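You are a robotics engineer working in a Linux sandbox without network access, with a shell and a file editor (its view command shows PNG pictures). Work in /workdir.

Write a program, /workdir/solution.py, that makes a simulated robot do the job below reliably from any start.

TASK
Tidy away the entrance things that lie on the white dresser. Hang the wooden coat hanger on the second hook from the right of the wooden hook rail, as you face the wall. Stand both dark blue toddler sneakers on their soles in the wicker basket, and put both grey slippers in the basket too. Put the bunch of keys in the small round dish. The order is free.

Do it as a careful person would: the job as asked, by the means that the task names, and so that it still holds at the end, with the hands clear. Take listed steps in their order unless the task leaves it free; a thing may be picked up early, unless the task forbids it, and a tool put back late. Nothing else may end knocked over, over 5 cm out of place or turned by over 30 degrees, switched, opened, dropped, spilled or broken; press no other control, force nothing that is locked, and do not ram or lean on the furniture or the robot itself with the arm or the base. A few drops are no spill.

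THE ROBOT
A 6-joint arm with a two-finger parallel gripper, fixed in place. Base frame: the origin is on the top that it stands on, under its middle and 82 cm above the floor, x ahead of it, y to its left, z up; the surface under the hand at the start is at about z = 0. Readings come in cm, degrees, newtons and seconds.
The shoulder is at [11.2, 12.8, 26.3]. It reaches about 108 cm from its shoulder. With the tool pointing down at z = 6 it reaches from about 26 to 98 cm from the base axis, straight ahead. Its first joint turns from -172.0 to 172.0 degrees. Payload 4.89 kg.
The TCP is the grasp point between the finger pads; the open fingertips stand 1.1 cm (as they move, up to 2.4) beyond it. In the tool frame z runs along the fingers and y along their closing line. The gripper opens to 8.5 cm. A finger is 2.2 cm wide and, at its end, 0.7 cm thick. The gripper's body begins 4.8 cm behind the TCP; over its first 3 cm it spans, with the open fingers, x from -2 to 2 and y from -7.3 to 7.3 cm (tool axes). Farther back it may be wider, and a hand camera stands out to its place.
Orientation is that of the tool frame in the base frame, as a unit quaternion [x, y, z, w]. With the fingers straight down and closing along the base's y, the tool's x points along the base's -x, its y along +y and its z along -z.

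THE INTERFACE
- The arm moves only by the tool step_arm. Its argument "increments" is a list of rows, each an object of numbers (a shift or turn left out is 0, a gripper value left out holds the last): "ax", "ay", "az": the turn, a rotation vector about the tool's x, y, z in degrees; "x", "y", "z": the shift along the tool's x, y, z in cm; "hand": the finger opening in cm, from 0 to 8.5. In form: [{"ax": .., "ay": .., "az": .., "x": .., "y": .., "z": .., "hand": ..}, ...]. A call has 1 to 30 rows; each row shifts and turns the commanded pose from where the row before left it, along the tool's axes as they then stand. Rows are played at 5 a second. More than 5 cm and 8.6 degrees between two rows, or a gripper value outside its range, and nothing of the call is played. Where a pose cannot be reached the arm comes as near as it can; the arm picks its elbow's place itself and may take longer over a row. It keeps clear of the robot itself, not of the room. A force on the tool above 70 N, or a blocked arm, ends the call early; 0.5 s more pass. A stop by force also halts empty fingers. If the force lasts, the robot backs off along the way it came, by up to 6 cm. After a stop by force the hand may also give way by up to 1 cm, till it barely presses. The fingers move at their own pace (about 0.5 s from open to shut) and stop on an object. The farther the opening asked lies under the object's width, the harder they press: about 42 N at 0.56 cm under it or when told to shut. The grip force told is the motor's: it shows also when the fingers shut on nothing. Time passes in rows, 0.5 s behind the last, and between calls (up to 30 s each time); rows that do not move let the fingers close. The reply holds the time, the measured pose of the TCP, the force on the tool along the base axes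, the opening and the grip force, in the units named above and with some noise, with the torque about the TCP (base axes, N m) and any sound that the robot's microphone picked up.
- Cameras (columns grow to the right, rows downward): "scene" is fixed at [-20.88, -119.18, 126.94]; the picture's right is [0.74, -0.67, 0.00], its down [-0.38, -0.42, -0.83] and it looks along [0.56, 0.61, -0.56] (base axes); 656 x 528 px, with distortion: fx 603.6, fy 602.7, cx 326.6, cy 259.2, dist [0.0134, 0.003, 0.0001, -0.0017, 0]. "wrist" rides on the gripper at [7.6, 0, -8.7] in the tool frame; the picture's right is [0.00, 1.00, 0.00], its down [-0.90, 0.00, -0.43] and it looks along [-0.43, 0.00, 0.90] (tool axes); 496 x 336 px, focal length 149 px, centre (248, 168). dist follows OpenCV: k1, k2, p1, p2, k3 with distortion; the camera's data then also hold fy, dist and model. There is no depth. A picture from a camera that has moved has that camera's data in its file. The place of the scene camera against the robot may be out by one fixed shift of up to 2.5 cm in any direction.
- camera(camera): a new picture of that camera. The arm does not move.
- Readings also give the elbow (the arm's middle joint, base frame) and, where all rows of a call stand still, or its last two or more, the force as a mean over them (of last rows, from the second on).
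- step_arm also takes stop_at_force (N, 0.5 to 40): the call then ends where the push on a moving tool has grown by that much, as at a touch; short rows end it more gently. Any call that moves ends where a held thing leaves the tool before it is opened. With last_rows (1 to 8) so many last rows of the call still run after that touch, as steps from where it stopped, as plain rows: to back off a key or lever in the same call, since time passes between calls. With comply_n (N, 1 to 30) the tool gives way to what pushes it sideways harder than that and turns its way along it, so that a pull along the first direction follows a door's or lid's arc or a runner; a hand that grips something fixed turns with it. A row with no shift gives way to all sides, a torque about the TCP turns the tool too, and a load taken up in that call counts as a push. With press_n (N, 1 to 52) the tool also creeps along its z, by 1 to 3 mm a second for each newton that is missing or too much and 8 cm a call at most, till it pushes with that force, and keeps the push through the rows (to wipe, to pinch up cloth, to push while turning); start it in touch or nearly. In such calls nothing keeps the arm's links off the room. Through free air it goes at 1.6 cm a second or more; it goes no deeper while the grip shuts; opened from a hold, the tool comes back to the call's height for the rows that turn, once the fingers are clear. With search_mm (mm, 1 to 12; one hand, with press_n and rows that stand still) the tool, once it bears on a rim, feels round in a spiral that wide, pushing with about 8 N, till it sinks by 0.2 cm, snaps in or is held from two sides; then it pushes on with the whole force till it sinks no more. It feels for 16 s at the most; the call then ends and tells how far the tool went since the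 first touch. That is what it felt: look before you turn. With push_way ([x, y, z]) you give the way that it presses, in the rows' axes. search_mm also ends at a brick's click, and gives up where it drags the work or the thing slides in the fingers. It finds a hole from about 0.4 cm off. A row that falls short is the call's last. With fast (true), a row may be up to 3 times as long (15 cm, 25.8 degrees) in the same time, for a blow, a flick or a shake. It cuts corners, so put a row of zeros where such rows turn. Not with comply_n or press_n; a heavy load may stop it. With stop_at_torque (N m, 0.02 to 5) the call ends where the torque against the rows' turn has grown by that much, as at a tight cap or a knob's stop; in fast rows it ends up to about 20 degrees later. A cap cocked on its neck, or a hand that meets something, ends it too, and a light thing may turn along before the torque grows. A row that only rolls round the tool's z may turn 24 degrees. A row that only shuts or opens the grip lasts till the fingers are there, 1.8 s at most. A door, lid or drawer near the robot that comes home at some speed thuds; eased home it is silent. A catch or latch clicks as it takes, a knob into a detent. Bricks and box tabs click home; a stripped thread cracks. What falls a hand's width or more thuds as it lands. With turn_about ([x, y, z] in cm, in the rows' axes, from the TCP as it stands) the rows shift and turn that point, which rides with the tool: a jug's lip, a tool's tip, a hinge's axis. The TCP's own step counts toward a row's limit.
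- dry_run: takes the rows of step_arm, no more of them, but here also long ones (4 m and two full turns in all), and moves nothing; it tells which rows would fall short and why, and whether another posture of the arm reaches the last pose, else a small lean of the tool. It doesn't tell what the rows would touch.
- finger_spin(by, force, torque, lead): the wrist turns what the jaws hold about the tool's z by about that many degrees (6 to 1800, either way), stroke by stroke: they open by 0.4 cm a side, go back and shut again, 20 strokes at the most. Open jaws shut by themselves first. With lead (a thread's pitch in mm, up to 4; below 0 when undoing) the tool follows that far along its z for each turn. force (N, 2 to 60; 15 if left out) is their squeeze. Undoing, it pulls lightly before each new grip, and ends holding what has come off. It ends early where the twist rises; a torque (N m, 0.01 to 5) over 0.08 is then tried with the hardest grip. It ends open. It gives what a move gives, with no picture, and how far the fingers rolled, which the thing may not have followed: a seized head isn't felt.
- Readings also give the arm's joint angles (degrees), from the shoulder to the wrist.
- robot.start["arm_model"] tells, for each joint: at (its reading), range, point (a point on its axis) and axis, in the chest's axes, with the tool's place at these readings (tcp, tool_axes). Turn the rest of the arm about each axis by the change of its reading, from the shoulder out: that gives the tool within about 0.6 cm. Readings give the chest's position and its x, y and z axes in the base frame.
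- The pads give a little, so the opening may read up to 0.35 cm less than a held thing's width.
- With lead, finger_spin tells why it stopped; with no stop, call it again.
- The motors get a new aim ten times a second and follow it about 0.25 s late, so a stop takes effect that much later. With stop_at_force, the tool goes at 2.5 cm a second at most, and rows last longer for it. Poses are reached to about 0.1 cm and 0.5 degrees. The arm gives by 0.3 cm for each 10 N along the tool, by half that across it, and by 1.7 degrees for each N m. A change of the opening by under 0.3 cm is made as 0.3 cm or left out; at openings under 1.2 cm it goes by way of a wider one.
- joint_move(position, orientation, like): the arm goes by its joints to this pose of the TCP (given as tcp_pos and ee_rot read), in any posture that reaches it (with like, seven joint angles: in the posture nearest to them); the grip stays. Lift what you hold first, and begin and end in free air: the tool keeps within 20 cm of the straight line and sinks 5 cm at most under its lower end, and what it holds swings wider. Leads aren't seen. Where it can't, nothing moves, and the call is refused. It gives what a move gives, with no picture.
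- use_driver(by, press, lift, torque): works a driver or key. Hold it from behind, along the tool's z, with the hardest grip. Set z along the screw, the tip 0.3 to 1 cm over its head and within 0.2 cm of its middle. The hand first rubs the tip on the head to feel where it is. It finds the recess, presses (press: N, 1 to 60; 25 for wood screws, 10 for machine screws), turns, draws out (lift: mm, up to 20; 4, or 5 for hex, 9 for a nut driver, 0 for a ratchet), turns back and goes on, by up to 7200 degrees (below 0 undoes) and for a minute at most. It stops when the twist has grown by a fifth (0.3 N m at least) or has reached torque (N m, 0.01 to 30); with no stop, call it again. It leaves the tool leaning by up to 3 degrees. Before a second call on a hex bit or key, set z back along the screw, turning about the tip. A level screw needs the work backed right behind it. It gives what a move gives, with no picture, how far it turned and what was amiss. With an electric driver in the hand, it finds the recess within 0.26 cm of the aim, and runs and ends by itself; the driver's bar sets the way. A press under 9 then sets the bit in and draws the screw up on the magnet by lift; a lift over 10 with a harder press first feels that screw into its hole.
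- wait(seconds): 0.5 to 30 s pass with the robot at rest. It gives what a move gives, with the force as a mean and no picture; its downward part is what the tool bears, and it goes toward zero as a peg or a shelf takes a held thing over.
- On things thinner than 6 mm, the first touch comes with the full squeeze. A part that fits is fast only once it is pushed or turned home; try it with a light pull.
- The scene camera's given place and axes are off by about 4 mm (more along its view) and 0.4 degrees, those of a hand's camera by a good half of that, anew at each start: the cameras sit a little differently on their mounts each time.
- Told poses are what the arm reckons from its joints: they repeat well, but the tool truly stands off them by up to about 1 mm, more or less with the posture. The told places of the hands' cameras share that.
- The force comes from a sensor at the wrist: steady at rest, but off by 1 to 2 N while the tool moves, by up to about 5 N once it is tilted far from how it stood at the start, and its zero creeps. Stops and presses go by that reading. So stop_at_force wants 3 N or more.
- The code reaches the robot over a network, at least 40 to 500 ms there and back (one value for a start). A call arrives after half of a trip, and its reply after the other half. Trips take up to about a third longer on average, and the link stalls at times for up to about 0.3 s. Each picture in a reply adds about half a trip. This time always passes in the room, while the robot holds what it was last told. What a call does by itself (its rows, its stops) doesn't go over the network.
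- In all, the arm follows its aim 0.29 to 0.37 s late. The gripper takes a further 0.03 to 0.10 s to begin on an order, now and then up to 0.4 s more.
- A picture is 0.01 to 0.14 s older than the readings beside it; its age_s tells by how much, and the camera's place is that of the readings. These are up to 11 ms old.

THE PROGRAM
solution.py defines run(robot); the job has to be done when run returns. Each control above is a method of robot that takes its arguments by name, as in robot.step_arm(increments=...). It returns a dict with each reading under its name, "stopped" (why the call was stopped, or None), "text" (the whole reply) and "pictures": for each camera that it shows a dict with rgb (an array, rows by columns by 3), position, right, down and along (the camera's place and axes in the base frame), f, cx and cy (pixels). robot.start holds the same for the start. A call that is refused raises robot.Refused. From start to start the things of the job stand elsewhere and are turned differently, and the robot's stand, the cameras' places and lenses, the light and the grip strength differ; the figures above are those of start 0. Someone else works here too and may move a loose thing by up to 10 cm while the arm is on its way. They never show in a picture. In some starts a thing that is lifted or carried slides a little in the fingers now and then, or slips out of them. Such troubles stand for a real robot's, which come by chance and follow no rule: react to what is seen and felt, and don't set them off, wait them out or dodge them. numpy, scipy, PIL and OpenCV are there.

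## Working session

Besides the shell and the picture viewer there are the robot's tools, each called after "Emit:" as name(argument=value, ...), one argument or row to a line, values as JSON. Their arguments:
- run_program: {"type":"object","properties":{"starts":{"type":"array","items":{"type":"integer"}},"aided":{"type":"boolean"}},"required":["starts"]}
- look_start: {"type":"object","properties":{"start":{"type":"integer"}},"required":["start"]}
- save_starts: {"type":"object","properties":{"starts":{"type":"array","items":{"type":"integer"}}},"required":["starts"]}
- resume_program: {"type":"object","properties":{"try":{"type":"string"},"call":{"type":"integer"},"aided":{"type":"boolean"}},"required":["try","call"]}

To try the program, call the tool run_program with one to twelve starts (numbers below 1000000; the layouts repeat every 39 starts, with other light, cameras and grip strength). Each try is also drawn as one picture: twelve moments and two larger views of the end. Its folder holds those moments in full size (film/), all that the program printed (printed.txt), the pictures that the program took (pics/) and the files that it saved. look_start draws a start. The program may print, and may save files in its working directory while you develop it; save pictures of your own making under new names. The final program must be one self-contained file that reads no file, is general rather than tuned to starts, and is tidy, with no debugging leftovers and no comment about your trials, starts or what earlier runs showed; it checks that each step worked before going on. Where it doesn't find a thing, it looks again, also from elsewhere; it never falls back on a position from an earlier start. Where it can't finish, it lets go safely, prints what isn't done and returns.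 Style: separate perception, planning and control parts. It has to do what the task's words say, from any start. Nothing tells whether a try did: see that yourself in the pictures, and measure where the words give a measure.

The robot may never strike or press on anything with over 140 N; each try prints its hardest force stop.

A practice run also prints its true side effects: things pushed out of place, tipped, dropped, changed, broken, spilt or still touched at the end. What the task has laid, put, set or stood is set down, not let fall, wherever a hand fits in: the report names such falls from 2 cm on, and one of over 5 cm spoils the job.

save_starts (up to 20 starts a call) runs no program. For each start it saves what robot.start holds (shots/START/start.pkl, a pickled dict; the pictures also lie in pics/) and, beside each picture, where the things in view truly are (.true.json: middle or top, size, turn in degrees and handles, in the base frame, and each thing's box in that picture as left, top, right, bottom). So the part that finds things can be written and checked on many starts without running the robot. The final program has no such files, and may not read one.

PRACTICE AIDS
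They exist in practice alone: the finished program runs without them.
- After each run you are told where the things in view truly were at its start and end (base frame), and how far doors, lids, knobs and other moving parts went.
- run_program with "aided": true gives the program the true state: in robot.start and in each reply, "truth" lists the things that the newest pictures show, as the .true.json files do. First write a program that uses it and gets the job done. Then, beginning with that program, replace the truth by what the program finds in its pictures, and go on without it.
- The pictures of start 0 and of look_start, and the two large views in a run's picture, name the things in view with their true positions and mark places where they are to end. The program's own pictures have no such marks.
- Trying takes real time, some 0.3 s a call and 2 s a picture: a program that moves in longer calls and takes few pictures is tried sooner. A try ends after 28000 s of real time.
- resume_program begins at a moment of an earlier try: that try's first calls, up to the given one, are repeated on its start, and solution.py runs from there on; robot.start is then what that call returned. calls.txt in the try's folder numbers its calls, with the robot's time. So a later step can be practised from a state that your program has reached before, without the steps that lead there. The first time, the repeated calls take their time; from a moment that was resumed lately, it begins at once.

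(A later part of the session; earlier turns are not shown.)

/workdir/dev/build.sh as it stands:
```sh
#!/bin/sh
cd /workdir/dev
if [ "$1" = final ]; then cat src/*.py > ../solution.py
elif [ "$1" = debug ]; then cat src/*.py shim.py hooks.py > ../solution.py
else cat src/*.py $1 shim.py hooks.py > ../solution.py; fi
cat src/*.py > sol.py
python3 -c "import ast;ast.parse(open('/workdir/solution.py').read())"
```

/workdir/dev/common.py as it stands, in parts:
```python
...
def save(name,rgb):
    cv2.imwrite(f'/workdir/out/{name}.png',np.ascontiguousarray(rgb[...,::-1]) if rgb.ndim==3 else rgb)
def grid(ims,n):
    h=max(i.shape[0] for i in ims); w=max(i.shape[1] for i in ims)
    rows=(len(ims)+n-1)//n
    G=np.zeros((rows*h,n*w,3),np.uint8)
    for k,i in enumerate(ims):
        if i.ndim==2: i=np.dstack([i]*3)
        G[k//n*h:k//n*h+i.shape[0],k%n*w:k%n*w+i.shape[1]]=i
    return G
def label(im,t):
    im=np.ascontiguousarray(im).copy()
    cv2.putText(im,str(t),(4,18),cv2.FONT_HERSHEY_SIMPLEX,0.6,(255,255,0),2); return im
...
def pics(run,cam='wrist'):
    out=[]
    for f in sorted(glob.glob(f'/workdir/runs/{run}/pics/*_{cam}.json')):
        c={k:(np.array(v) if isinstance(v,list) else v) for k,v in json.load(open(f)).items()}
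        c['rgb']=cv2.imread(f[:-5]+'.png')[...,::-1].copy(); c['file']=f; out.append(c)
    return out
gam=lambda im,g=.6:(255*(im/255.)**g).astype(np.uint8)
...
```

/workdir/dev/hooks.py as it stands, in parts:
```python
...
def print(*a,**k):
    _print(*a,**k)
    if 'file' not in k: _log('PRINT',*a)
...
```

View /workdir/out/a.png

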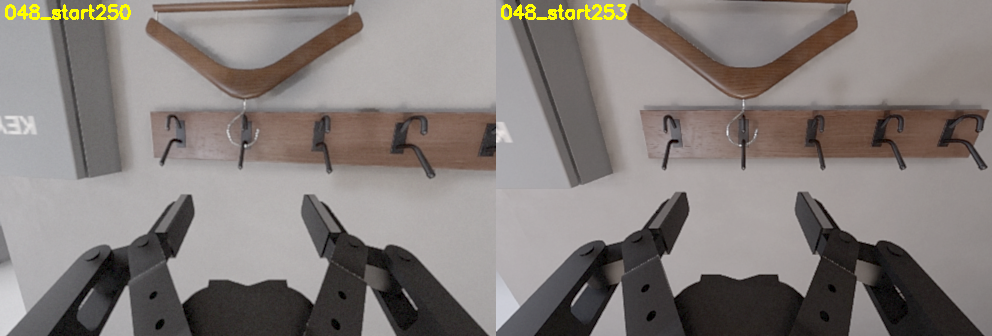

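Emit:
run_program(
  starts=[260,261,262,263,264,265,266,267,268,269,270,271],
)

```text
start 260: the program ran to its end; ended at 389 s after 183 calls; force stops 0; side effects: none; picture: runs/049_start260/film.png
truly, at the start (base frame, cm): wooden hanger middle [105.2, -33.5, 0.7], turned -45.0 degrees; fourth hook rail hook top [90.8, -6.8, 66.8], turned -45.0 degrees; right toddler sneaker middle [47.3, -14.6, 3.6], turned 6.0 degrees; basket top [75.7, -12.0, 0.8], turned -45.0 degrees; left toddler sneaker middle [46.5, -40.0, 3.6], turned 38.0 degrees; left kids slipper middle [61.0, -26.8, 2.3], turned -39.0 degrees; right kids slipper middle [74.2, -44.5, 2.2], turned 45.0 degrees; bunch of keys middle [84.2, -46.8, 0.3], turned -158.0 degrees; key dish top [60.6, -57.3, 0.8], turned -104.0 degrees
truly, at the end (base frame, cm): wooden hanger middle [92.7, -4.9, 55.4], turned -43.0 degrees; fourth hook rail hook top [90.8, -6.8, 66.8], turned -45.0 degrees; right toddler sneaker middle [77.1, -14.1, 4.4], turned 43.0 degrees; basket top [74.9, -11.4, 0.8], turned -46.0 degrees; left toddler sneaker middle [72.6, -8.7, 4.4], turned 42.0 degrees; left kids slipper middle [82.9, -19.7, 3.1], turned 35.0 degrees; right kids slipper middle [67.4, -2.7, 3.0], turned 48.0 degrees; bunch of keys middle [60.7, -57.6, 1.3], turned -158.0 degrees; key dish top [60.6, -57.3, 0.8], turned -104.0 degrees; hat basket middle [74.9, -11.4, 6.5], turned -46.0 degrees; folding umbrella middle [43.3, -1.6, 2.6], turned 45.0 degrees; wallet middle [67.5, 13.8, 0.9], turned -35.0 degrees
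truly, parts that move: top right hall dresser drawer slides from 0 (shut) to 633 (open) mm: 0 at the start, 0 to 0 on the way, 0 at the end; middle right hall dresser drawer slides from 0 (shut) to 633 (open) mm: 0 at the start, 0 to 0 on the way, 0 at the end; key cabinet door turns from 0 (shut) to 105 (open) degrees: 0 at the start, 0 to 0 on the way, 0 at the end
Everything is tidied away.

start 261: the program ran to its end; ended at 642 s after 281 calls; force stops 0; side effects: none; picture: runs/049_start261/film.png
truly, at the start (base frame, cm): wooden hanger middle [98.1, 50.6, 0.7], turned 0.0 degrees; fourth hook rail hook top [69.0, 59.4, 66.8], turned 0.0 degrees; right toddler sneaker middle [45.4, 14.4, 3.6], turned 117.0 degrees; basket top [62.0, 45.0, 0.8], turned 0.0 degrees; left toddler sneaker middle [60.5, 5.8, 3.6], turned -80.0 degrees; left kids slipper middle [74.5, 20.1, 2.3], turned 89.0 degrees; right kids slipper middle [88.2, 23.1, 2.2], turned 136.0 degrees; bunch of keys middle [110.6, 8.8, 0.3], turned -65.0 degrees; key dish top [95.9, -0.2, 0.8], turned 79.0 degrees
truly, at the end (base frame, cm): wooden hanger middle [69.1, 60.4, 55.3], turned 3.0 degrees; fourth hook rail hook top [69.0, 59.4, 66.8], turned 0.0 degrees; right toddler sneaker middle [57.0, 44.9, 4.4], turned 90.0 degrees; basket top [60.8, 44.8, 0.8], turned -1.0 degrees; left toddler sneaker middle [64.4, 45.2, 4.4], turned -91.0 degrees; left kids slipper middle [72.0, 44.0, 3.1], turned 84.0 degrees; right kids slipper middle [49.3, 44.7, 3.0], turned 96.0 degrees; bunch of keys middle [95.8, -0.2, 1.4], turned -67.0 degrees; key dish top [95.9, -0.2, 0.8], turned 79.0 degrees; hat basket middle [60.8, 44.8, 6.5], turned -1.0 degrees; folding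 umbrella middle [31.8, 29.5, 2.6], turned 90.0 degrees; wallet middle [38.0, 57.5, 0.9], turned 10.0 degrees
truly, parts that move: key cabinet door turns from 0 (shut) to 105 (open) degrees: 0 at the start, 0 to 0 on the way, 0 at the end; top right hall dresser drawer slides from 0 (shut) to 633 (open) mm: 0 at the start, 0 to 0 on the way, 0 at the end; middle right hall dresser drawer slides from 0 (shut) to 633 (open) mm: 0 at the start, 0 to 0 on the way, 0 at the end
Trouble: the hanger slipped out of the fingers.
Everything is tidied away.

start 262: the program ran to its end; ended at 484 s after 211 calls; force stops 0; side effects: none; picture: runs/049_start262/film.png
truly, at the start (base frame, cm): wooden hanger middle [105.2, -33.5, 0.7], turned -45.0 degrees; fourth hook rail hook top [90.8, -6.8, 66.8], turned -45.0 degrees; right toddler sneaker middle [30.4, -35.5, 3.6], turned -5.0 degrees; basket top [75.7, -12.0, 0.8], turned -45.0 degrees; left toddler sneaker middle [50.2, -20.2, 3.6], turned -70.0 degrees; left kids slipper middle [64.0, -40.2, 2.3], turned 37.0 degrees; right kids slipper middle [63.8, -64.1, 2.2], turned 118.0 degrees; bunch of keys middle [93.4, -47.1, 0.3], turned 24.0 degrees; key dish top [79.9, -73.2, 0.8], turned 101.0 degrees
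truly, at the end (base frame, cm): wooden hanger middle [92.3, -5.2, 55.3], turned -45.0 degrees; fourth hook rail hook top [90.8, -6.8, 66.8], turned -45.0 degrees; right toddler sneaker middle [77.0, -13.5, 4.4], turned 42.0 degrees; basket top [74.9, -11.4, 0.8], turned -46.0 degrees; left toddler sneaker middle [71.0, -8.4, 4.4], turned -136.0 degrees; left kids slipper middle [66.2, -3.6, 3.1], turned 45.0 degrees; right kids slipper middle [81.6, -19.3, 3.0], turned 49.0 degrees; bunch of keys middle [80.0, -73.2, 1.4], turned 20.0 degrees; key dish top [80.0, -73.1, 0.8], turned 102.0 degrees; hat basket middle [74.9, -11.4, 6.5], turned -46.0 degrees; folding umbrella middle [43.3, -1.6, 2.6], turned 45.0 degrees; wallet middle [67.5, 13.8, 0.9], turned -35.0 degrees
truly, parts that move: top right hall dresser drawer slides from 0 (shut) to 633 (open) mm: 0 at the start, 0 to 0 on the way, 0 at the end; key cabinet door turns from 0 (shut) to 105 (open) degrees: 0 at the start, 0 to 0 on the way, 0 at the end
Everything is tidied away.

start 263: the program ran to its end; ended at 439 s after 215 calls; force stops 0; side effects: none; picture: runs/049_start263/film.png
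truly, at the start (base frame, cm): wooden hanger middle [98.1, -26.4, 0.7], turned -45.0 degrees; fourth hook rail hook top [83.7, 0.3, 66.8], turned -45.0 degrees; right toddler sneaker middle [38.9, -14.2, 3.6], turned 134.0 degrees; basket top [68.6, -4.9, 0.8], turned -45.0 degrees; left toddler sneaker middle [26.3, -20.4, 3.6], turned -107.0 degrees; left kids slipper middle [52.8, -24.4, 2.3], turned -122.0 degrees; right kids slipper middle [62.8, -38.2, 2.2], turned -30.0 degrees; bunch of keys middle [79.7, -66.5, 0.3], turned 113.0 degrees; key dish top [69.0, -57.5, 0.8], turned -117.0 degrees
truly, at the end (base frame, cm): wooden hanger middle [85.0, 1.3, 55.3], turned -41.0 degrees; fourth hook rail hook top [83.7, 0.3, 66.8], turned -45.0 degrees; right toddler sneaker middle [65.6, -2.1, 4.4], turned 43.0 degrees; basket top [68.6, -4.9, 0.8], turned -45.0 degrees; left toddler sneaker middle [70.8, -7.5, 4.4], turned -136.0 degrees; left kids slipper middle [60.4, 3.2, 3.1], turned -134.0 degrees; right kids slipper middle [76.1, -12.7, 3.0], turned 45.0 degrees; bunch of keys middle [69.0, -57.5, 1.4], turned 105.0 degrees; key dish top [69.0, -57.5, 0.8], turned -117.0 degrees; hat basket middle [68.6, -4.9, 6.5], turned -45.0 degrees; folding umbrella middle [36.3, 5.5, 2.6], turned 45.0 degrees; wallet middle [60.4, 20.9, 0.9], turned -35.0 degrees
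truly, parts that move: key cabinet door turns from 0 (shut) to 105 (open) degrees: 0 at the start, 0 to 0 on the way, 0 at the end; top right hall dresser drawer slides from 0 (shut) to 633 (open) mm: 0 at the start, 0 to 0 on the way, 0 at the end; middle right hall dresser drawer slides from 0 (shut) to 633 (open) mm: 0 at the start, 0 to 0 on the way, 0 at the end
Everything is tidied away.

start 264: the program ran to its end; ended at 448 s after 205 calls; force stops 0; side effects: none; picture: runs/049_start264/film.png
truly, at the start (base frame, cm): wooden hanger middle [93.1, 50.6, 0.7], turned 0.0 degrees; fourth hook rail hook top [64.0, 59.4, 66.8], turned 0.0 degrees; right toddler sneaker middle [38.2, 9.1, 3.6], turned 48.0 degrees; basket top [57.0, 45.0, 0.8], turned 0.0 degrees; left toddler sneaker middle [47.6, 25.7, 3.6], turned 176.0 degrees; left kids slipper middle [61.7, 13.2, 2.3], turned -174.0 degrees; right kids slipper middle [77.2, 17.6, 2.2], turned -75.0 degrees; bunch of keys middle [91.6, 18.2, 0.3], turned -76.0 degrees; key dish top [110.1, 10.1, 0.8], turned 168.0 degrees
truly, at the end (base frame, cm): wooden hanger middle [64.1, 60.4, 55.3], turned -3.0 degrees; fourth hook rail hook top [64.0, 59.4, 66.8], turned 0.0 degrees; right toddler sneaker middle [52.9, 45.0, 4.4], turned 90.0 degrees; basket top [57.0, 45.0, 0.8], turned 0.0 degrees; left toddler sneaker middle [60.4, 44.8, 4.4], turned -90.0 degrees; left kids slipper middle [45.7, 45.2, 3.1], turned -94.0 degrees; right kids slipper middle [68.1, 45.7, 3.0], turned -85.0 degrees; bunch of keys middle [110.7, 10.4, 1.4], turned 103.0 degrees; key dish top [110.1, 10.1, 0.8], turned 169.0 degrees; hat basket middle [57.0, 45.0, 6.5], turned 0.0 degrees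; folding umbrella middle [26.8, 29.5, 2.6], turned 90.0 degrees; wallet middle [33.0, 57.5, 0.9], turned 10.0 degrees
truly, parts that move: key cabinet door turns from 0 (shut) to 105 (open) degrees: 0 at the start, 0 to 0 on the way, 0 at the end; top right hall dresser drawer slides from 0 (shut) to 633 (open) mm: 0 at the start, 0 to 0 on the way, 0 at the end; middle right hall dresser drawer slides from 0 (shut) to 633 (open) mm: 0 at the start, 0 to 0 on the way, 0 at the end
Trouble: a straight move leads out of reach.
Everything is tidied away.

start 265: the program ran to its end; ended at 670 s after 256 calls; force stops 0; side effects: none; picture: runs/049_start265/film.png
truly, at the start (base frame, cm): wooden hanger middle [88.1, 50.6, 0.7], turned 0.0 degrees; fourth hook rail hook top [59.0, 59.4, 66.8], turned 0.0 degrees; right toddler sneaker middle [37.3, 19.2, 3.6], turned -67.0 degrees; basket top [52.0, 45.0, 0.8], turned 0.0 degrees; left toddler sneaker middle [48.1, 21.0, 3.6], turned 90.0 degrees; left kids slipper middle [56.3, 3.2, 2.3], turned 105.0 degrees; right kids slipper middle [75.8, 15.3, 2.2], turned 174.0 degrees; bunch of keys middle [88.3, 32.5, 0.3], turned 162.0 degrees; key dish top [109.7, 6.3, 0.8], turned 116.0 degrees
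truly, at the end (base frame, cm): wooden hanger middle [59.1, 60.4, 55.3], turned 8.0 degrees; fourth hook rail hook top [59.0, 59.4, 66.8], turned 0.0 degrees; right toddler sneaker middle [55.2, 44.9, 4.4], turned -90.0 degrees; basket top [52.0, 45.0, 0.8], turned 0.0 degrees; left toddler sneaker middle [48.3, 44.8, 4.4], turned 89.0 degrees; left kids slipper middle [40.7, 44.2, 3.1], turned 93.0 degrees; right kids slipper middle [62.9, 45.3, 3.0], turned 92.0 degrees; bunch of keys middle [109.9, 6.3, 1.4], turned -105.0 degrees; key dish top [109.6, 6.3, 0.8], turned 115.0 degrees; hat basket middle [52.0, 45.0, 6.5], turned 0.0 degrees; folding umbrella middle [21.8, 29.5, 2.6], turned 90.0 degrees; wallet middle [28.0, 57.5, 0.9], turned 10.0 degrees
truly, parts that move: key cabinet door turns from 0 (shut) to 105 (open) degrees: 0 at the start, 0 to 0 on the way, 0 at the end
Trouble: a straight move leads out of reach.
Trouble: the keys slipped out of the fingers.
Everything is tidied away.

start 266: the program ran to its end; ended at 452 s after 218 calls; force stops 0; side effects: none; picture: runs/049_start266/film.png
truly, at the start (base frame, cm): wooden hanger middle [91.0, -19.4, 0.7], turned -45.0 degrees; fourth hook rail hook top [76.6, 7.4, 66.8], turned -45.0 degrees; right toddler sneaker middle [35.9, 1.7, 3.6], turned 130.0 degrees; basket top [61.5, 2.1, 0.8], turned -45.0 degrees; left toddler sneaker middle [25.1, -20.2, 3.6], turned -77.0 degrees; left kids slipper middle [37.4, -35.3, 2.3], turned 111.0 degrees; right kids slipper middle [55.1, -24.7, 2.2], turned 12.0 degrees; bunch of keys middle [60.8, -56.0, 0.3], turned 30.0 degrees; key dish top [76.5, -67.6, 0.8], turned 21.0 degrees
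truly, at the end (base frame, cm): wooden hanger middle [77.3, 7.9, 55.3], turned -46.0 degrees; fourth hook rail hook top [76.6, 7.4, 66.8], turned -45.0 degrees; right toddler sneaker middle [57.9, 4.8, 4.4], turned 42.0 degrees; basket top [61.5, 2.2, 0.8], turned -45.0 degrees; left toddler sneaker middle [63.1, -1.0, 4.4], turned -136.0 degrees; left kids slipper middle [53.0, 9.5, 3.1], turned 47.0 degrees; right kids slipper middle [68.8, -5.3, 3.0], turned 47.0 degrees; bunch of keys middle [76.5, -67.8, 1.4], turned -119.0 degrees; key dish top [76.5, -67.6, 0.8], turned 21.0 degrees; hat basket middle [61.5, 2.2, 6.5], turned -45.0 degrees; folding umbrella middle [29.2, 12.5, 2.6], turned 45.0 degrees; wallet middle [53.4, 28.0, 0.9], turned -35.0 degrees
truly, parts that move: key cabinet door turns from 0 (shut) to 105 (open) degrees: 0 at the start, 0 to 0 on the way, 0 at the end; key cabinet lock turns from 0 (shut) to 90 (open) degrees: 0 at the start, 0 to 0 on the way, 0 at the end; top right hall dresser drawer slides from 0 (shut) to 633 (open) mm: 0 at the start, 0 to 0 on the way, 0 at the end
Trouble: the hanger has sagged in the fingers.
Everything is tidied away.

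start 267: the program ran to its end; ended at 430 s after 191 calls; force stops 0; side effects: none; picture: runs/049_start267/film.png
truly, at the start (base frame, cm): wooden hanger middle [105.2, -33.5, 0.7], turned -45.0 degrees; fourth hook rail hook top [90.8, -6.8, 66.8], turned -45.0 degrees; right toddler sneaker middle [37.9, -30.3, 3.6], turned 152.0 degrees; basket top [75.7, -12.0, 0.8], turned -45.0 degrees; left toddler sneaker middle [53.6, -21.7, 3.6], turned 45.0 degrees; left kids slipper middle [64.3, -33.7, 2.3], turned 122.0 degrees; right kids slipper middle [74.2, -44.5, 2.2], turned 45.0 degrees; bunch of keys middle [83.8, -56.2, 0.3], turned -170.0 degrees; key dish top [57.4, -52.3, 0.8], turned 179.0 degrees
truly, at the end (base frame, cm): wooden hanger middle [91.6, -6.3, 55.3], turned -41.0 degrees; fourth hook rail hook top [90.8, -6.8, 66.8], turned -45.0 degrees; right toddler sneaker middle [77.8, -14.6, 4.4], turned -136.0 degrees; basket top [75.1, -11.6, 0.8], turned -46.0 degrees; left toddler sneaker middle [72.9, -8.7, 4.4], turned 45.0 degrees; left kids slipper middle [82.1, -20.0, 3.1], turned 40.0 degrees; right kids slipper middle [66.9, -3.7, 3.0], turned 49.0 degrees; bunch of keys middle [57.4, -52.1, 1.4], turned -177.0 degrees; key dish top [57.4, -52.3, 0.8], turned 179.0 degrees; hat basket middle [75.1, -11.6, 6.5], turned -46.0 degrees; folding umbrella middle [43.3, -1.6, 2.6], turned 45.0 degrees; wallet middle [67.5, 13.8, 0.9], turned -35.0 degrees; trinket dish middle [57.4, -52.3, 1.2], turned 179.0 degrees
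truly, parts that move: key cabinet door turns from 0 (shut) to 105 (open) degrees: 0 at the start, 0 to 0 on the way, 0 at the end; top right hall dresser drawer slides from 0 (shut) to 633 (open) mm: 0 at the start, 0 to 0 on the way, 0 at the end
Everything is tidied away.

start 268: the program ran to its end; ended at 388 s after 177 calls; force stops 0; side effects: none; picture: runs/049_start268/film.png
truly, at the start (base frame, cm): wooden hanger middle [91.0, -26.4, 0.7], turned -45.0 degrees; fourth hook rail hook top [76.7, 0.3, 66.8], turned -45.0 degrees; right toddler sneaker middle [35.3, -15.4, 3.6], turned 50.0 degrees; basket top [61.5, -4.9, 0.8], turned -45.0 degrees; left toddler sneaker middle [20.8, -31.1, 3.6], turned -69.0 degrees; left kids slipper middle [52.5, -23.8, 2.3], turned 130.0 degrees; right kids slipper middle [54.2, -42.5, 2.2], turned 171.0 degrees; bunch of keys middle [68.0, -48.4, 0.3], turned 31.0 degrees; key dish top [72.9, -74.4, 0.8], turned -145.0 degrees
truly, at the end (base frame, cm): wooden hanger middle [77.4, 0.9, 55.3], turned -52.0 degrees; fourth hook rail hook top [76.7, 0.3, 66.8], turned -45.0 degrees; right toddler sneaker middle [63.6, -7.5, 4.4], turned 44.0 degrees; basket top [61.5, -4.9, 0.8], turned -45.0 degrees; left toddler sneaker middle [57.9, -2.2, 4.4], turned -136.0 degrees; left kids slipper middle [69.4, -13.1, 3.1], turned 43.0 degrees; right kids slipper middle [53.3, 3.4, 3.0], turned -132.0 degrees; bunch of keys middle [72.8, -74.3, 1.5], turned -130.0 degrees; key dish top [72.8, -74.4, 0.8], turned -146.0 degrees; hat basket middle [61.5, -4.9, 6.5], turned -45.0 degrees; folding umbrella middle [29.2, 5.5, 2.6], turned 45.0 degrees; wallet middle [53.4, 20.9, 0.9], turned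 -35.0 degrees
truly, parts that move: key cabinet door turns from 0 (shut) to 105 (open) degrees: 0 at the start, 0 to 0 on the way, 0 at the end; top right hall dresser drawer slides from 0 (shut) to 633 (open) mm: 0 at the start, 0 to 0 on the way, 0 at the end; middle right hall dresser drawer slides from 0 (shut) to 633 (open) mm: 0 at the start, 0 to 0 on the way, 0 at the end
Everything is tidied away.

start 269: the program ran to its end; ended at 408 s after 201 calls; force stops 0; side effects: keys tipped; picture: runs/049_start269/film.png
truly, at the start (base frame, cm): wooden hanger middle [105.2, -33.5, 0.7], turned -45.0 degrees; fourth hook rail hook top [90.8, -6.8, 66.8], turned -45.0 degrees; right toddler sneaker middle [59.4, -20.4, 3.6], turned 137.0 degrees; basket top [75.7, -12.0, 0.8], turned -45.0 degrees; left toddler sneaker middle [45.4, -33.9, 3.6], turned -135.0 degrees; left kids slipper middle [50.2, -50.2, 2.3], turned 119.0 degrees; right kids slipper middle [70.5, -36.2, 2.2], turned 137.0 degrees; bunch of keys middle [86.1, -39.6, 0.3], turned -140.0 degrees; key dish top [73.6, -78.4, 0.8], turned 172.0 degrees
truly, at the end (base frame, cm): wooden hanger middle [91.5, -6.2, 55.3], turned -42.0 degrees; fourth hook rail hook top [90.8, -6.8, 66.8], turned -45.0 degrees; right toddler sneaker middle [77.7, -16.0, 4.4], turned 44.0 degrees; basket top [75.7, -12.0, 0.8], turned -45.0 degrees; left toddler sneaker middle [72.5, -9.5, 4.4], turned -135.0 degrees; left kids slipper middle [83.0, -20.0, 3.1], turned 40.0 degrees; right kids slipper middle [67.7, -4.8, 3.0], turned -132.0 degrees; bunch of keys middle [73.4, -79.3, 1.5], turned -154.0 degrees; key dish top [73.1, -78.4, 0.8], turned 168.0 degrees; hat basket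 middle [75.7, -12.0, 6.5], turned -45.0 degrees; folding umbrella middle [43.3, -1.6, 2.6], turned 45.0 degrees; wallet middle [67.5, 13.8, 0.9], turned -35.0 degrees
truly, parts that move: top right hall dresser drawer slides from 0 (shut) to 633 (open) mm: 0 at the start, 0 to 0 on the way, 0 at the end; middle right hall dresser drawer slides from 0 (shut) to 633 (open) mm: 0 at the start, 0 to 0 on the way, 0 at the end
Trouble: the keys slipped out of the fingers.
Everything is tidied away.

start 270: the program ran to its end; ended at 477 s after 228 calls; force stops 0; side effects: none; picture: runs/049_start270/film.png
truly, at the start (base frame, cm): wooden hanger middle [105.2, -33.5, 0.7], turned -45.0 degrees; fourth hook rail hook top [90.8, -6.8, 66.8], turned -45.0 degrees; right toddler sneaker middle [45.4, -13.2, 3.6], turned -151.0 degrees; basket top [75.7, -12.0, 0.8], turned -45.0 degrees; left toddler sneaker middle [51.3, -26.3, 3.6], turned 38.0 degrees; left kids slipper middle [43.6, -43.2, 2.3], turned -117.0 degrees; right kids slipper middle [73.6, -57.0, 2.2], turned 141.0 degrees; bunch of keys middle [86.1, -46.2, 0.3], turned -158.0 degrees; key dish top [60.0, -59.4, 0.8], turned 47.0 degrees
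truly, at the end (base frame, cm): wooden hanger middle [91.6, -6.1, 55.3], turned -39.0 degrees; fourth hook rail hook top [90.8, -6.8, 66.8], turned -45.0 degrees; right toddler sneaker middle [72.7, -8.3, 4.4], turned -136.0 degrees; basket top [75.1, -11.6, 0.8], turned -46.0 degrees; left toddler sneaker middle [77.8, -14.0, 4.4], turned 43.0 degrees; left kids slipper middle [67.0, -0.6, 3.1], turned -130.0 degrees; right kids slipper middle [82.6, -18.9, 3.0], turned -130.0 degrees; bunch of keys middle [60.0, -59.2, 1.5], turned -160.0 degrees; key dish top [60.0, -59.4, 0.8], turned 47.0 degrees; hat basket middle [75.1, -11.6, 6.5], turned -46.0 degrees; folding umbrella middle [43.3, -1.6, 2.6], turned 45.0 degrees; wallet middle [67.5, 13.8, 0.9], turned -35.0 degrees
truly, parts that move: top right hall dresser drawer slides from 0 (shut) to 633 (open) mm: 0 at the start, 0 to 0 on the way, 0 at the end; key cabinet door turns from 0 (shut) to 105 (open) degrees: 0 at the start, 0 to 0 on the way, 0 at the end
Trouble: the slipper slipped out of the fingers.
Trouble: the fingers did not get round the sneaker.
Trouble: the sneaker slipped out of the fingers.
Trouble: the sneaker slipped out of the fingers.
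Everything is tidied away.

start 271: the program ran to its end; ended at 439 s after 177 calls; force stops 0; side effects: none; picture: runs/049_start271/film.png
truly, at the start (base frame, cm): wooden hanger middle [105.0, -30.5, 0.7], turned -49.0 degrees; fourth hook rail hook top [83.7, 0.3, 66.8], turned -45.0 degrees; right toddler sneaker middle [52.6, -20.2, 3.6], turned 17.0 degrees; basket top [68.6, -4.9, 0.8], turned -45.0 degrees; left toddler sneaker middle [27.7, -21.7, 3.6], turned 138.0 degrees; left kids slipper middle [45.9, -41.2, 2.3], turned 35.0 degrees; right kids slipper middle [65.9, -35.6, 2.2], turned -135.0 degrees; bunch of keys middle [83.5, -41.5, 0.3], turned 95.0 degrees; key dish top [65.2, -66.9, 0.8], turned -106.0 degrees
truly, at the end (base frame, cm): wooden hanger middle [84.5, 1.0, 55.3], turned -47.0 degrees; fourth hook rail hook top [83.7, 0.3, 66.8], turned -45.0 degrees; right toddler sneaker middle [70.9, -7.3, 4.4], turned 46.0 degrees; basket top [68.6, -4.9, 0.8], turned -45.0 degrees; left toddler sneaker middle [65.3, -2.1, 4.4], turned -134.0 degrees; left kids slipper middle [76.5, -13.2, 3.1], turned 41.0 degrees; right kids slipper middle [60.6, 2.7, 3.0], turned -131.0 degrees; bunch of keys middle [65.0, -66.9, 1.4], turned 100.0 degrees; key dish top [65.2, -66.9, 0.8], turned -106.0 degrees; hat basket middle [68.6, -4.9, 6.5], turned -45.0 degrees; folding umbrella middle [36.3, 5.5, 2.6], turned 45.0 degrees; wallet middle [60.4, 20.9, 0.9], turned -35.0 degrees
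truly, parts that move: key cabinet door turns from 0 (shut) to 105 (open) degrees: 0 at the start, 0 to 0 on the way, 0 at the end; top right hall dresser drawer slides from 0 (shut) to 633 (open) mm: 0 at the start, 0 to 0 on the way, 0 at the end; middle right hall dresser drawer slides from 0 (shut) to 633 (open) mm: 0 at the start, 0 to 0 on the way, 0 at the end
Everything is tidied away.
```

```bash
cd /workdir/dev; cat > t2.py <<'E'
from common import *
import sys
P=pics(sys.argv[1]); a,b=int(sys.argv[2]),int(sys.argv[3])
P=P[a:b or None]
save('a',grid([label(cv2.resize(gam(c['rgb'],.8)[20:260,68:428],None,fx=.9,fy=.9),c['file'][-14:-11]) for c in P],4))
for c in P: print(c['file'][-14:-11],np.round(c['position'],1))
E
python3 t2.py 049_start269 -16 -4
```

```text
181 [ 90.8 -45.1  11.3]
194 [ 70.5 -75.   24.7]
196 [ 64.8 -76.   23.3]
199 [ 81.  -53.9  32.1]
201 [ 69.5 -74.4  31.5]
203 [ 80.5 -53.2  22.8]
205 [ 80.4 -53.   14.9]
207 [ 80.6 -53.   11.4]
217 [ 76.3 -67.5  17.5]
224 [ 70.2 -75.5  24.6]
226 [ 69.9 -75.4  24.5]
228 [ 71.7 -26.   67.6]
```

View /workdir/out/a.png

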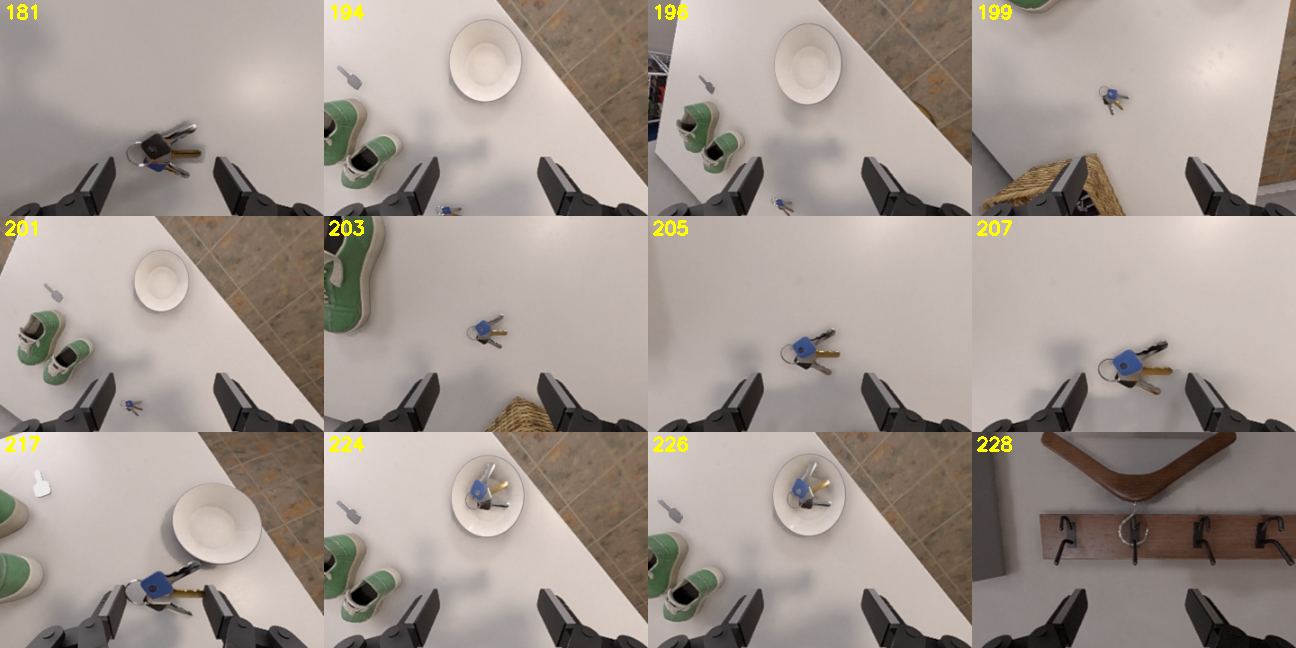

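```bash
cd /workdir/dev; python3 t2.py 049_start265 -34 -6; cp ../out/a.png ../out/b.png; echo; python3 t2.py 049_start264 -26 -6; sh build.sh debug
```

```text
191 [56.8 19.  51. ]
193 [ 67.9 -16.2  34.7]
195 [ 84.2 -14.3  38.8]
197 [68.8 36.6 67.6]
200 [59.1 35.2 67.7]
202 [45.7 38.8 67.4]
204 [76.1 24.5 23.6]
206 [77.7 24.2 24. ]
208 [77.2 24.2 16. ]
211 [77.2 24.2 11. ]
214 [77.4 24.1 26.7]
216 [77.4 24.1 28.5]
218 [59.  34.  57.4]
220 [58.8 35.8 69.4]
237 [58.8 31.3 62.5]
239 [104.    6.4  31.5]
241 [86.  25.4 22.8]
243 [86.  25.2 14.8]
245 [86.  25.2 11.3]
258 [105.1   6.6  24.7]
260 [105.8   1.8  24.4]
262 [90.  26.9 32. ]
265 [104.    6.6  31.6]
267 [88.1 22.9 22.8]
269 [88.4 22.7 14.9]
271 [88.4 22.7 11.4]
280 [99.2 11.7 17.6]
287 [105.2   6.5  24.6]

150 [92.2 52.1 27.7]
155 [61.8 33.2 56.7]
157 [61.7 34.9 69.2]
174 [64.2 31.6 62.6]
177 [99.  10.1 29.9]
180 [98.9 20.5 22.9]
182 [99.1 20.  14.9]
184 [99.  20.4 22.9]
187 [104.1  14.2  23.4]
191 [97.6 13.2 32.1]
193 [104.6  10.4  31.6]
195 [103.9  14.9  26.1]
197 [103.9  14.4  17. ]
199 [104.6  14.5  14.6]
206 [97.7 13.5 26. ]
208 [84.  11.9 22.8]
210 [83.9 11.3 14.8]
213 [83.8 11.6 11.3]
224 [100.8  11.4  17.5]
230 [106.   10.3  24.7]
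```

Emit:
run_program(
  starts=[264,265],
  aided=true,
)

```text
start 264: the program ran to its end; ended at 441 s after 189 calls; force stops 0; side effects: none; picture: runs/050_start264/film.png
truly, at the start (base frame, cm): wooden hanger middle [93.1, 50.6, 0.7], turned 0.0 degrees; fourth hook rail hook top [64.0, 59.4, 66.8], turned 0.0 degrees; right toddler sneaker middle [38.2, 9.1, 3.6], turned 48.0 degrees; basket top [57.0, 45.0, 0.8], turned 0.0 degrees; left toddler sneaker middle [47.6, 25.7, 3.6], turned 176.0 degrees; left kids slipper middle [61.7, 13.2, 2.3], turned -174.0 degrees; right kids slipper middle [77.2, 17.6, 2.2], turned -75.0 degrees; bunch of keys middle [91.6, 18.2, 0.3], turned -76.0 degrees; key dish top [110.1, 10.1, 0.8], turned 168.0 degrees
truly, at the end (base frame, cm): wooden hanger middle [64.1, 60.4, 55.3], turned -2.0 degrees; fourth hook rail hook top [64.0, 59.4, 66.8], turned 0.0 degrees; right toddler sneaker middle [53.1, 45.0, 4.4], turned 92.0 degrees; basket top [57.0, 45.0, 0.8], turned 0.0 degrees; left toddler sneaker middle [60.7, 45.0, 4.4], turned -91.0 degrees; left kids slipper middle [45.5, 45.1, 3.1], turned -92.0 degrees; right kids slipper middle [68.0, 45.8, 3.0], turned -85.0 degrees; bunch of keys middle [110.6, 10.2, 1.5], turned -74.0 degrees; key dish top [110.1, 10.0, 0.8], turned 167.0 degrees; hat basket middle [57.0, 45.0, 6.5], turned 0.0 degrees; folding umbrella middle [26.8, 29.5, 2.6], turned 90.0 degrees; wallet middle [33.0, 57.5, 0.9], turned 10.0 degrees
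truly, parts that move: key cabinet door turns from 0 (shut) to 105 (open) degrees: 0 at the start, 0 to 0 on the way, 0 at the end; top right hall dresser drawer slides from 0 (shut) to 633 (open) mm: 0 at the start, 0 to 0 on the way, 0 at the end; middle right hall dresser drawer slides from 0 (shut) to 633 (open) mm: 0 at the start, 0 to 0 on the way, 0 at the end
Everything is tidied away.

start 265: the program ran to its end; ended at 422 s after 169 calls; force stops 0; side effects: none; picture: runs/050_start265/film.png
truly, at the start (base frame, cm): wooden hanger middle [88.1, 50.6, 0.7], turned 0.0 degrees; fourth hook rail hook top [59.0, 59.4, 66.8], turned 0.0 degrees; right toddler sneaker middle [37.3, 19.2, 3.6], turned -67.0 degrees; basket top [52.0, 45.0, 0.8], turned 0.0 degrees; left toddler sneaker middle [48.1, 21.0, 3.6], turned 90.0 degrees; left kids slipper middle [56.3, 3.2, 2.3], turned 105.0 degrees; right kids slipper middle [75.8, 15.3, 2.2], turned 174.0 degrees; bunch of keys middle [88.3, 32.5, 0.3], turned 162.0 degrees; key dish top [109.7, 6.3, 0.8], turned 116.0 degrees
truly, at the end (base frame, cm): wooden hanger middle [59.0, 60.4, 55.3], turned -1.0 degrees; fourth hook rail hook top [59.0, 59.4, 66.8], turned 0.0 degrees; right toddler sneaker middle [55.5, 44.9, 4.4], turned -90.0 degrees; basket top [52.0, 45.0, 0.8], turned 0.0 degrees; left toddler sneaker middle [48.1, 45.1, 4.4], turned 91.0 degrees; left kids slipper middle [40.8, 44.2, 3.1], turned 93.0 degrees; right kids slipper middle [64.2, 45.1, 3.0], turned 101.0 degrees; bunch of keys middle [110.1, 6.4, 1.4], turned -103.0 degrees; key dish top [109.7, 6.3, 0.8], turned 116.0 degrees; hat basket middle [52.0, 45.0, 6.5], turned 0.0 degrees; folding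 umbrella middle [21.8, 29.5, 2.6], turned 90.0 degrees; wallet middle [28.0, 57.5, 0.9], turned 10.0 degrees
truly, parts that move: key cabinet door turns from 0 (shut) to 105 (open) degrees: 0 at the start, 0 to 0 on the way, 0 at the end
Trouble: the slipper slipped out of the fingers.
Everything is tidied away.
```

```bash
cd /workdir/dev; sh build.sh final; md5sum ../solution.py; for s in 264 265; do grep -h "STOP\|PRINT\|plan_keys\|plan_hanger\|short" ../runs/050_start$s/log.txt | cut -c1-230 | tail -22; echo; done
```

```text
4153511aeffb99081ec7c0570d9a6362  ../solution.py
[34] STOP stopped in row 14: the force on the tool changed by as much as was asked; the commanded po straight<move<set_down<stow_shoe [66.8 47.1  4.9] [ 0.4 -0.2  0.1] [ 30  51   0  84 148  98 -61]
[54] STOP stopped in row 13: the force on the tool changed by as much as was asked; the commanded po straight<move<set_down<stow_shoe [46.7 46.4  4.8] [0.4 0.8 0. ] [ 33  41   0  95 122  82 -60]
[81] STOP stopped in row 13: the force on the tool changed by as much as was asked; the commanded po straight<move<set_down<stow_shoe [53.5 43.9  5. ] [0.4 0.5 0.4] [ 31  40   0  99 139  90 118]
[106] STOP stopped in row 13: the force on the tool changed by as much as was asked; the commanded po straight<move<set_down<stow_shoe [61.2 46.8  5.3] [-0.3 -0.1  0.7] [ 29  48   0  80 125  88 -64]
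[110] plan_hanger_grasp [85.5 48.7  2.3] q [ 23  77  30 115  89 172] tilt 8 open 6.3 slide None (0.0s) reach_for<pick<hang_hanger<work_on
[112] plan_hanger_grasp [86.7 48.8  2.3] q [ 23  80  23 111  89 171] tilt 8 open 6.3 slide None (0.0s) reach_for<pick<hang_hanger<work_on
[125] plan_hanger_aside [73.4 10.2  2.5] q [ -4  45  98 149  85 144] tilt 8 open 6.3 slide None (0.0s) hang_hanger<work_on<tidy
[145] STOP stopped in row 4: the force on the tool changed by as much as was asked; the commanded pos straight<move<thread_hanger<hang_hanger [57.2 56.  54.8] [-3.7 -1.4 -0.3] [  22   23    0   92  188   35 -133]
[154] plan_keys_pinch [91.6 18.3  1.1] q [  3  71  41 112  90 167] tilt 0 open 8.5 slide None (0.0s) plan_keys_grasp<reach_for<pick_keys<put_keys_in_dish
[162] STOP stopped in row 7: the force on the tool changed by as much as was asked; the commanded pos straight<pinch_flat<pick_keys<put_keys_in_dish [91.5 18.1  1.1] [0.  0.2 0.4] [  3  71   0  41 112  90 171]
[168] plan_keys_freeing shift [0. 0. 0.] room 10.4 (0.0s) lift_keys<pick_keys<put_keys_in_dish<work_on
[169] plan_keys_drop [109.1   9.9   4. ] q [ -4  87  18 141  81 168] tilt 36 open  slide  (0.1s) carry_keys<put_keys_in_dish<work_on<tidy
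[171] plan_keys_drop [109.2   9.8   4. ] q [ -4  88  17 140  81 168] tilt 36 open  slide  (0.1s) carry_keys<put_keys_in_dish<work_on<tidy
[189] PRINT Everything is tidied away.

[30] STOP stopped in row 15: the held thing left the tool; the commanded pose is now the measured on along<travel<stow_shoe<work_on [62.2 44.  20.3] [ 0.2 -0.4  0.9] [ 30  32   0  91 137  98 119]
[30] PRINT Trouble: the slipper slipped out of the fingers.
[47] STOP stopped in row 12: the force on the tool changed by as much as was asked; the commanded po straight<move<set_down<stow_shoe [41.5 43.3  5.4] [ 0.3 -0.2 -1.1] [ 35  36   0 102 121  86 123]
[74] STOP stopped in row 13: the force on the tool changed by as much as was asked; the commanded po straight<move<set_down<stow_shoe [47.9 43.8  4.9] [0.2 0.3 0.8] [ 34  37   0 106 143  90 121]
[99] STOP stopped in row 14: the force on the tool changed by as much as was asked; the commanded po straight<move<set_down<stow_shoe [55.3 46.6  4.9] [-0.2  0.7  0.7] [ 32  43   0  92 136  90 -59]
[103] plan_hanger_grasp [80.3 48.7  2.3] q [ 24  68  48 124  89 173] tilt 8 open 6.3 slide None (0.0s) reach_for<pick<hang_hanger<work_on
[114] plan_hanger_aside [71.4 19.2  2.4] q [  4  45  98 150  86 153] tilt 8 open 6.3 slide None (0.0s) hang_hanger<work_on<tidy
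[127] STOP stopped in row 10: the force on the tool changed by as much as was asked; the commanded po straight<move<thread_hanger<hang_hanger [52.1 55.4 55.2] [-2.3  0.6  1.9] [  24   14    0   99  181   40 -140]
[136] plan_keys_pinch [88.3 32.6  1.1] q [ 13  73  37 110  90 -60] tilt 0 open 8.5 slide None (0.0s) plan_keys_grasp<reach_for<pick_keys<put_keys_in_dish
[143] STOP stopped in row 7: the force on the tool changed by as much as was asked; the commanded pos straight<pinch_flat<pick_keys<put_keys_in_dish [88.4 32.6  1.1] [-1.   0.8  1.3] [ 13  73   0  38 110  89 -60]
[148] plan_keys_freeing shift [0. 0. 0.] room 8.4 (0.0s) lift_keys<pick_keys<put_keys_in_dish<work_on
[149] plan_keys_drop [108.7   6.7   4. ] q [  -2   87   20  146   99 -168] tilt 39 open  slide  (0.1s) carry_keys<put_keys_in_dish<work_on<tidy
[151] plan_keys_drop [108.7   6.6   4. ] q [  -2   87   20  145   99 -168] tilt 39 open  slide  (0.1s) carry_keys<put_keys_in_dish<work_on<tidy
[169] PRINT Everything is tidied away.
```

Emit:
run_program(
  starts=[272,273,274],
)

```text
start 272: the program ran to its end; ended at 559 s after 269 calls; force stops 0; side effects: none; picture: runs/051_start272/film.png
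truly, at the start (base frame, cm): wooden hanger middle [98.1, 50.6, 0.7], turned 0.0 degrees; fourth hook rail hook top [69.0, 59.4, 66.8], turned 0.0 degrees; right toddler sneaker middle [40.4, 0.4, 3.6], turned -37.0 degrees; basket top [62.0, 45.0, 0.8], turned 0.0 degrees; left toddler sneaker middle [58.0, 11.3, 3.6], turned 132.0 degrees; left kids slipper middle [81.1, 24.0, 2.3], turned -142.0 degrees; right kids slipper middle [79.0, 2.7, 2.2], turned 41.0 degrees; bunch of keys middle [95.0, 23.7, 0.3], turned -127.0 degrees; key dish top [107.6, 1.2, 0.8], turned -119.0 degrees
truly, at the end (base frame, cm): wooden hanger middle [69.0, 60.3, 55.3], turned -14.0 degrees; fourth hook rail hook top [69.0, 59.4, 66.8], turned 0.0 degrees; right toddler sneaker middle [58.5, 44.2, 4.4], turned -89.0 degrees; basket top [62.0, 45.0, 0.8], turned 0.0 degrees; left toddler sneaker middle [65.7, 45.3, 4.4], turned 90.0 degrees; left kids slipper middle [72.7, 45.0, 3.1], turned -89.0 degrees; right kids slipper middle [50.6, 44.6, 3.0], turned 93.0 degrees; bunch of keys middle [107.8, 1.4, 1.6], turned -107.0 degrees; key dish top [107.5, 1.2, 0.8], turned -120.0 degrees; hat basket middle [62.0, 45.0, 6.5], turned 0.0 degrees; folding umbrella middle [31.8, 29.5, 2.6], turned 90.0 degrees; wallet middle [38.0, 57.5, 0.9], turned 10.0 degrees
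truly, parts that move: key cabinet door turns from 0 (shut) to 105 (open) degrees: 0 at the start, 0 to 0 on the way, 0 at the end; top right hall dresser drawer slides from 0 (shut) to 633 (open) mm: 0 at the start, 0 to 0 on the way, 0 at the end; middle right hall dresser drawer slides from 0 (shut) to 633 (open) mm: 0 at the start, 0 to 0 on the way, 0 at the end
Trouble: the sneaker slipped out of the fingers.
Trouble: the keys slipped out of the fingers.
Trouble: the keys slipped out of the fingers.
Everything is tidied away.

start 273: the program ran to its end; ended at 552 s after 222 calls; force stops 0; side effects: none; picture: runs/051_start273/film.png
truly, at the start (base frame, cm): wooden hanger middle [105.2, -33.5, 0.7], turned -45.0 degrees; fourth hook rail hook top [90.8, -6.8, 66.8], turned -45.0 degrees; right toddler sneaker middle [48.4, -15.5, 3.6], turned 141.0 degrees; basket top [75.7, -12.0, 0.8], turned -45.0 degrees; left toddler sneaker middle [34.3, -29.6, 3.6], turned -126.0 degrees; left kids slipper middle [46.7, -41.7, 2.3], turned -14.0 degrees; right kids slipper middle [71.4, -37.0, 2.2], turned -67.0 degrees; bunch of keys middle [92.5, -46.1, 0.3], turned 152.0 degrees; key dish top [75.0, -75.5, 0.8], turned -134.0 degrees
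truly, at the end (base frame, cm): wooden hanger middle [91.5, -6.1, 55.3], turned -44.0 degrees; fourth hook rail hook top [90.8, -6.8, 66.8], turned -45.0 degrees; right toddler sneaker middle [72.8, -9.8, 4.4], turned -134.0 degrees; basket top [75.6, -12.0, 0.8], turned -45.0 degrees; left toddler sneaker middle [77.8, -14.7, 4.4], turned -136.0 degrees; left kids slipper middle [67.4, -4.3, 3.1], turned 46.0 degrees; right kids slipper middle [83.8, -20.5, 3.0], turned -135.0 degrees; bunch of keys middle [75.0, -76.1, 1.4], turned -158.0 degrees; key dish top [74.9, -75.5, 0.8], turned -134.0 degrees; hat basket middle [75.6, -12.0, 6.5], turned -45.0 degrees; folding umbrella middle [43.3, -1.6, 2.6], turned 45.0 degrees; wallet middle [67.5, 13.8, 0.9], turned -35.0 degrees
truly, parts that move: key cabinet door turns from 0 (shut) to 105 (open) degrees: 0 at the start, 0 to 0 on the way, 0 at the end; top right hall dresser drawer slides from 0 (shut) to 633 (open) mm: 0 at the start, 0 to 0 on the way, 0 at the end
Trouble: the slipper slipped out of the fingers.
Trouble: the hanger slipped out of the fingers.
Everything is tidied away.

start 274: the program ran to its end; ended at 369 s after 186 calls; force stops 0; side effects: none; picture: runs/051_start274/film.png
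truly, at the start (base frame, cm): wooden hanger middle [105.2, -33.5, 0.7], turned -45.0 degrees; fourth hook rail hook top [90.8, -6.8, 66.8], turned -45.0 degrees; right toddler sneaker middle [35.9, -29.4, 3.6], turned -59.0 degrees; basket top [75.7, -12.0, 0.8], turned -45.0 degrees; left toddler sneaker middle [53.4, -23.7, 3.6], turned 125.0 degrees; left kids slipper middle [66.4, -40.8, 2.3], turned -63.0 degrees; right kids slipper middle [60.1, -59.1, 2.2], turned 76.0 degrees; bunch of keys middle [85.6, -43.6, 0.3], turned -30.0 degrees; key dish top [82.7, -70.6, 0.8], turned 139.0 degrees
truly, at the end (base frame, cm): wooden hanger middle [91.6, -6.1, 55.3], turned -41.0 degrees; fourth hook rail hook top [90.8, -6.8, 66.8], turned -45.0 degrees; right toddler sneaker middle [78.3, -15.6, 4.4], turned -134.0 degrees; basket top [75.7, -12.0, 0.8], turned -45.0 degrees; left toddler sneaker middle [73.0, -9.5, 4.4], turned 46.0 degrees; left kids slipper middle [67.4, -4.4, 3.1], turned -137.0 degrees; right kids slipper middle [83.7, -19.7, 3.0], turned 48.0 degrees; bunch of keys middle [82.6, -71.0, 1.4], turned 19.0 degrees; key dish top [82.6, -70.7, 0.8], turned 139.0 degrees; hat basket middle [75.7, -12.0, 6.5], turned -45.0 degrees; folding umbrella middle [43.3, -1.6, 2.6], turned 45.0 degrees; wallet middle [67.5, 13.8, 0.9], turned -35.0 degrees
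truly, parts that move: top right hall dresser drawer slides from 0 (shut) to 633 (open) mm: 0 at the start, 0 to 0 on the way, 0 at the end; key cabinet door turns from 0 (shut) to 105 (open) degrees: 0 at the start, 0 to 0 on the way, 0 at the end; middle right hall dresser drawer slides from 0 (shut) to 633 (open) mm: 0 at the start, 0 to 0 on the way, 0 at the end
Everything is tidied away.
```

```bash
cd /workdir; md5sum solution.py runs/051_start27*/solution.py runs/047_start236/solution.py; echo "tries with slips:"; grep -l "slipped" runs/04[789]_*/printed.txt runs/051_*/printed.txt | wc -l; cat runs/04[789]_*/printed.txt runs/051_*/printed.txt | sort | uniq -c
```

```text
4153511aeffb99081ec7c0570d9a6362  solution.py
4153511aeffb99081ec7c0570d9a6362  runs/051_start272/solution.py
4153511aeffb99081ec7c0570d9a6362  runs/051_start273/solution.py
4153511aeffb99081ec7c0570d9a6362  runs/051_start274/solution.py
4153511aeffb99081ec7c0570d9a6362  runs/047_start236/solution.py
tries with slips:
15
     39 Everything is tidied away.
      2 Trouble: a straight move leads out of reach.
      3 Trouble: the fingers did not get round the slipper.
      1 Trouble: the fingers did not get round the sneaker.
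      2 Trouble: the hanger has sagged in the fingers.
      1 Trouble: the hanger sits too crookedly in the fingers.
      4 Trouble: the hanger slipped out of the fingers.
      6 Trouble: the keys slipped out of the fingers.
      7 Trouble: the slipper slipped out of the fingers.
     11 Trouble: the sneaker slipped out of the fingers.
```

```bash
cd /workdir && md5sum solution.py && python3 -c "import ast;ast.parse(open('solution.py').read());print('parses')" && wc -l solution.py
```

```text
4153511aeffb99081ec7c0570d9a6362  solution.py
parses
2412 solution.py
```

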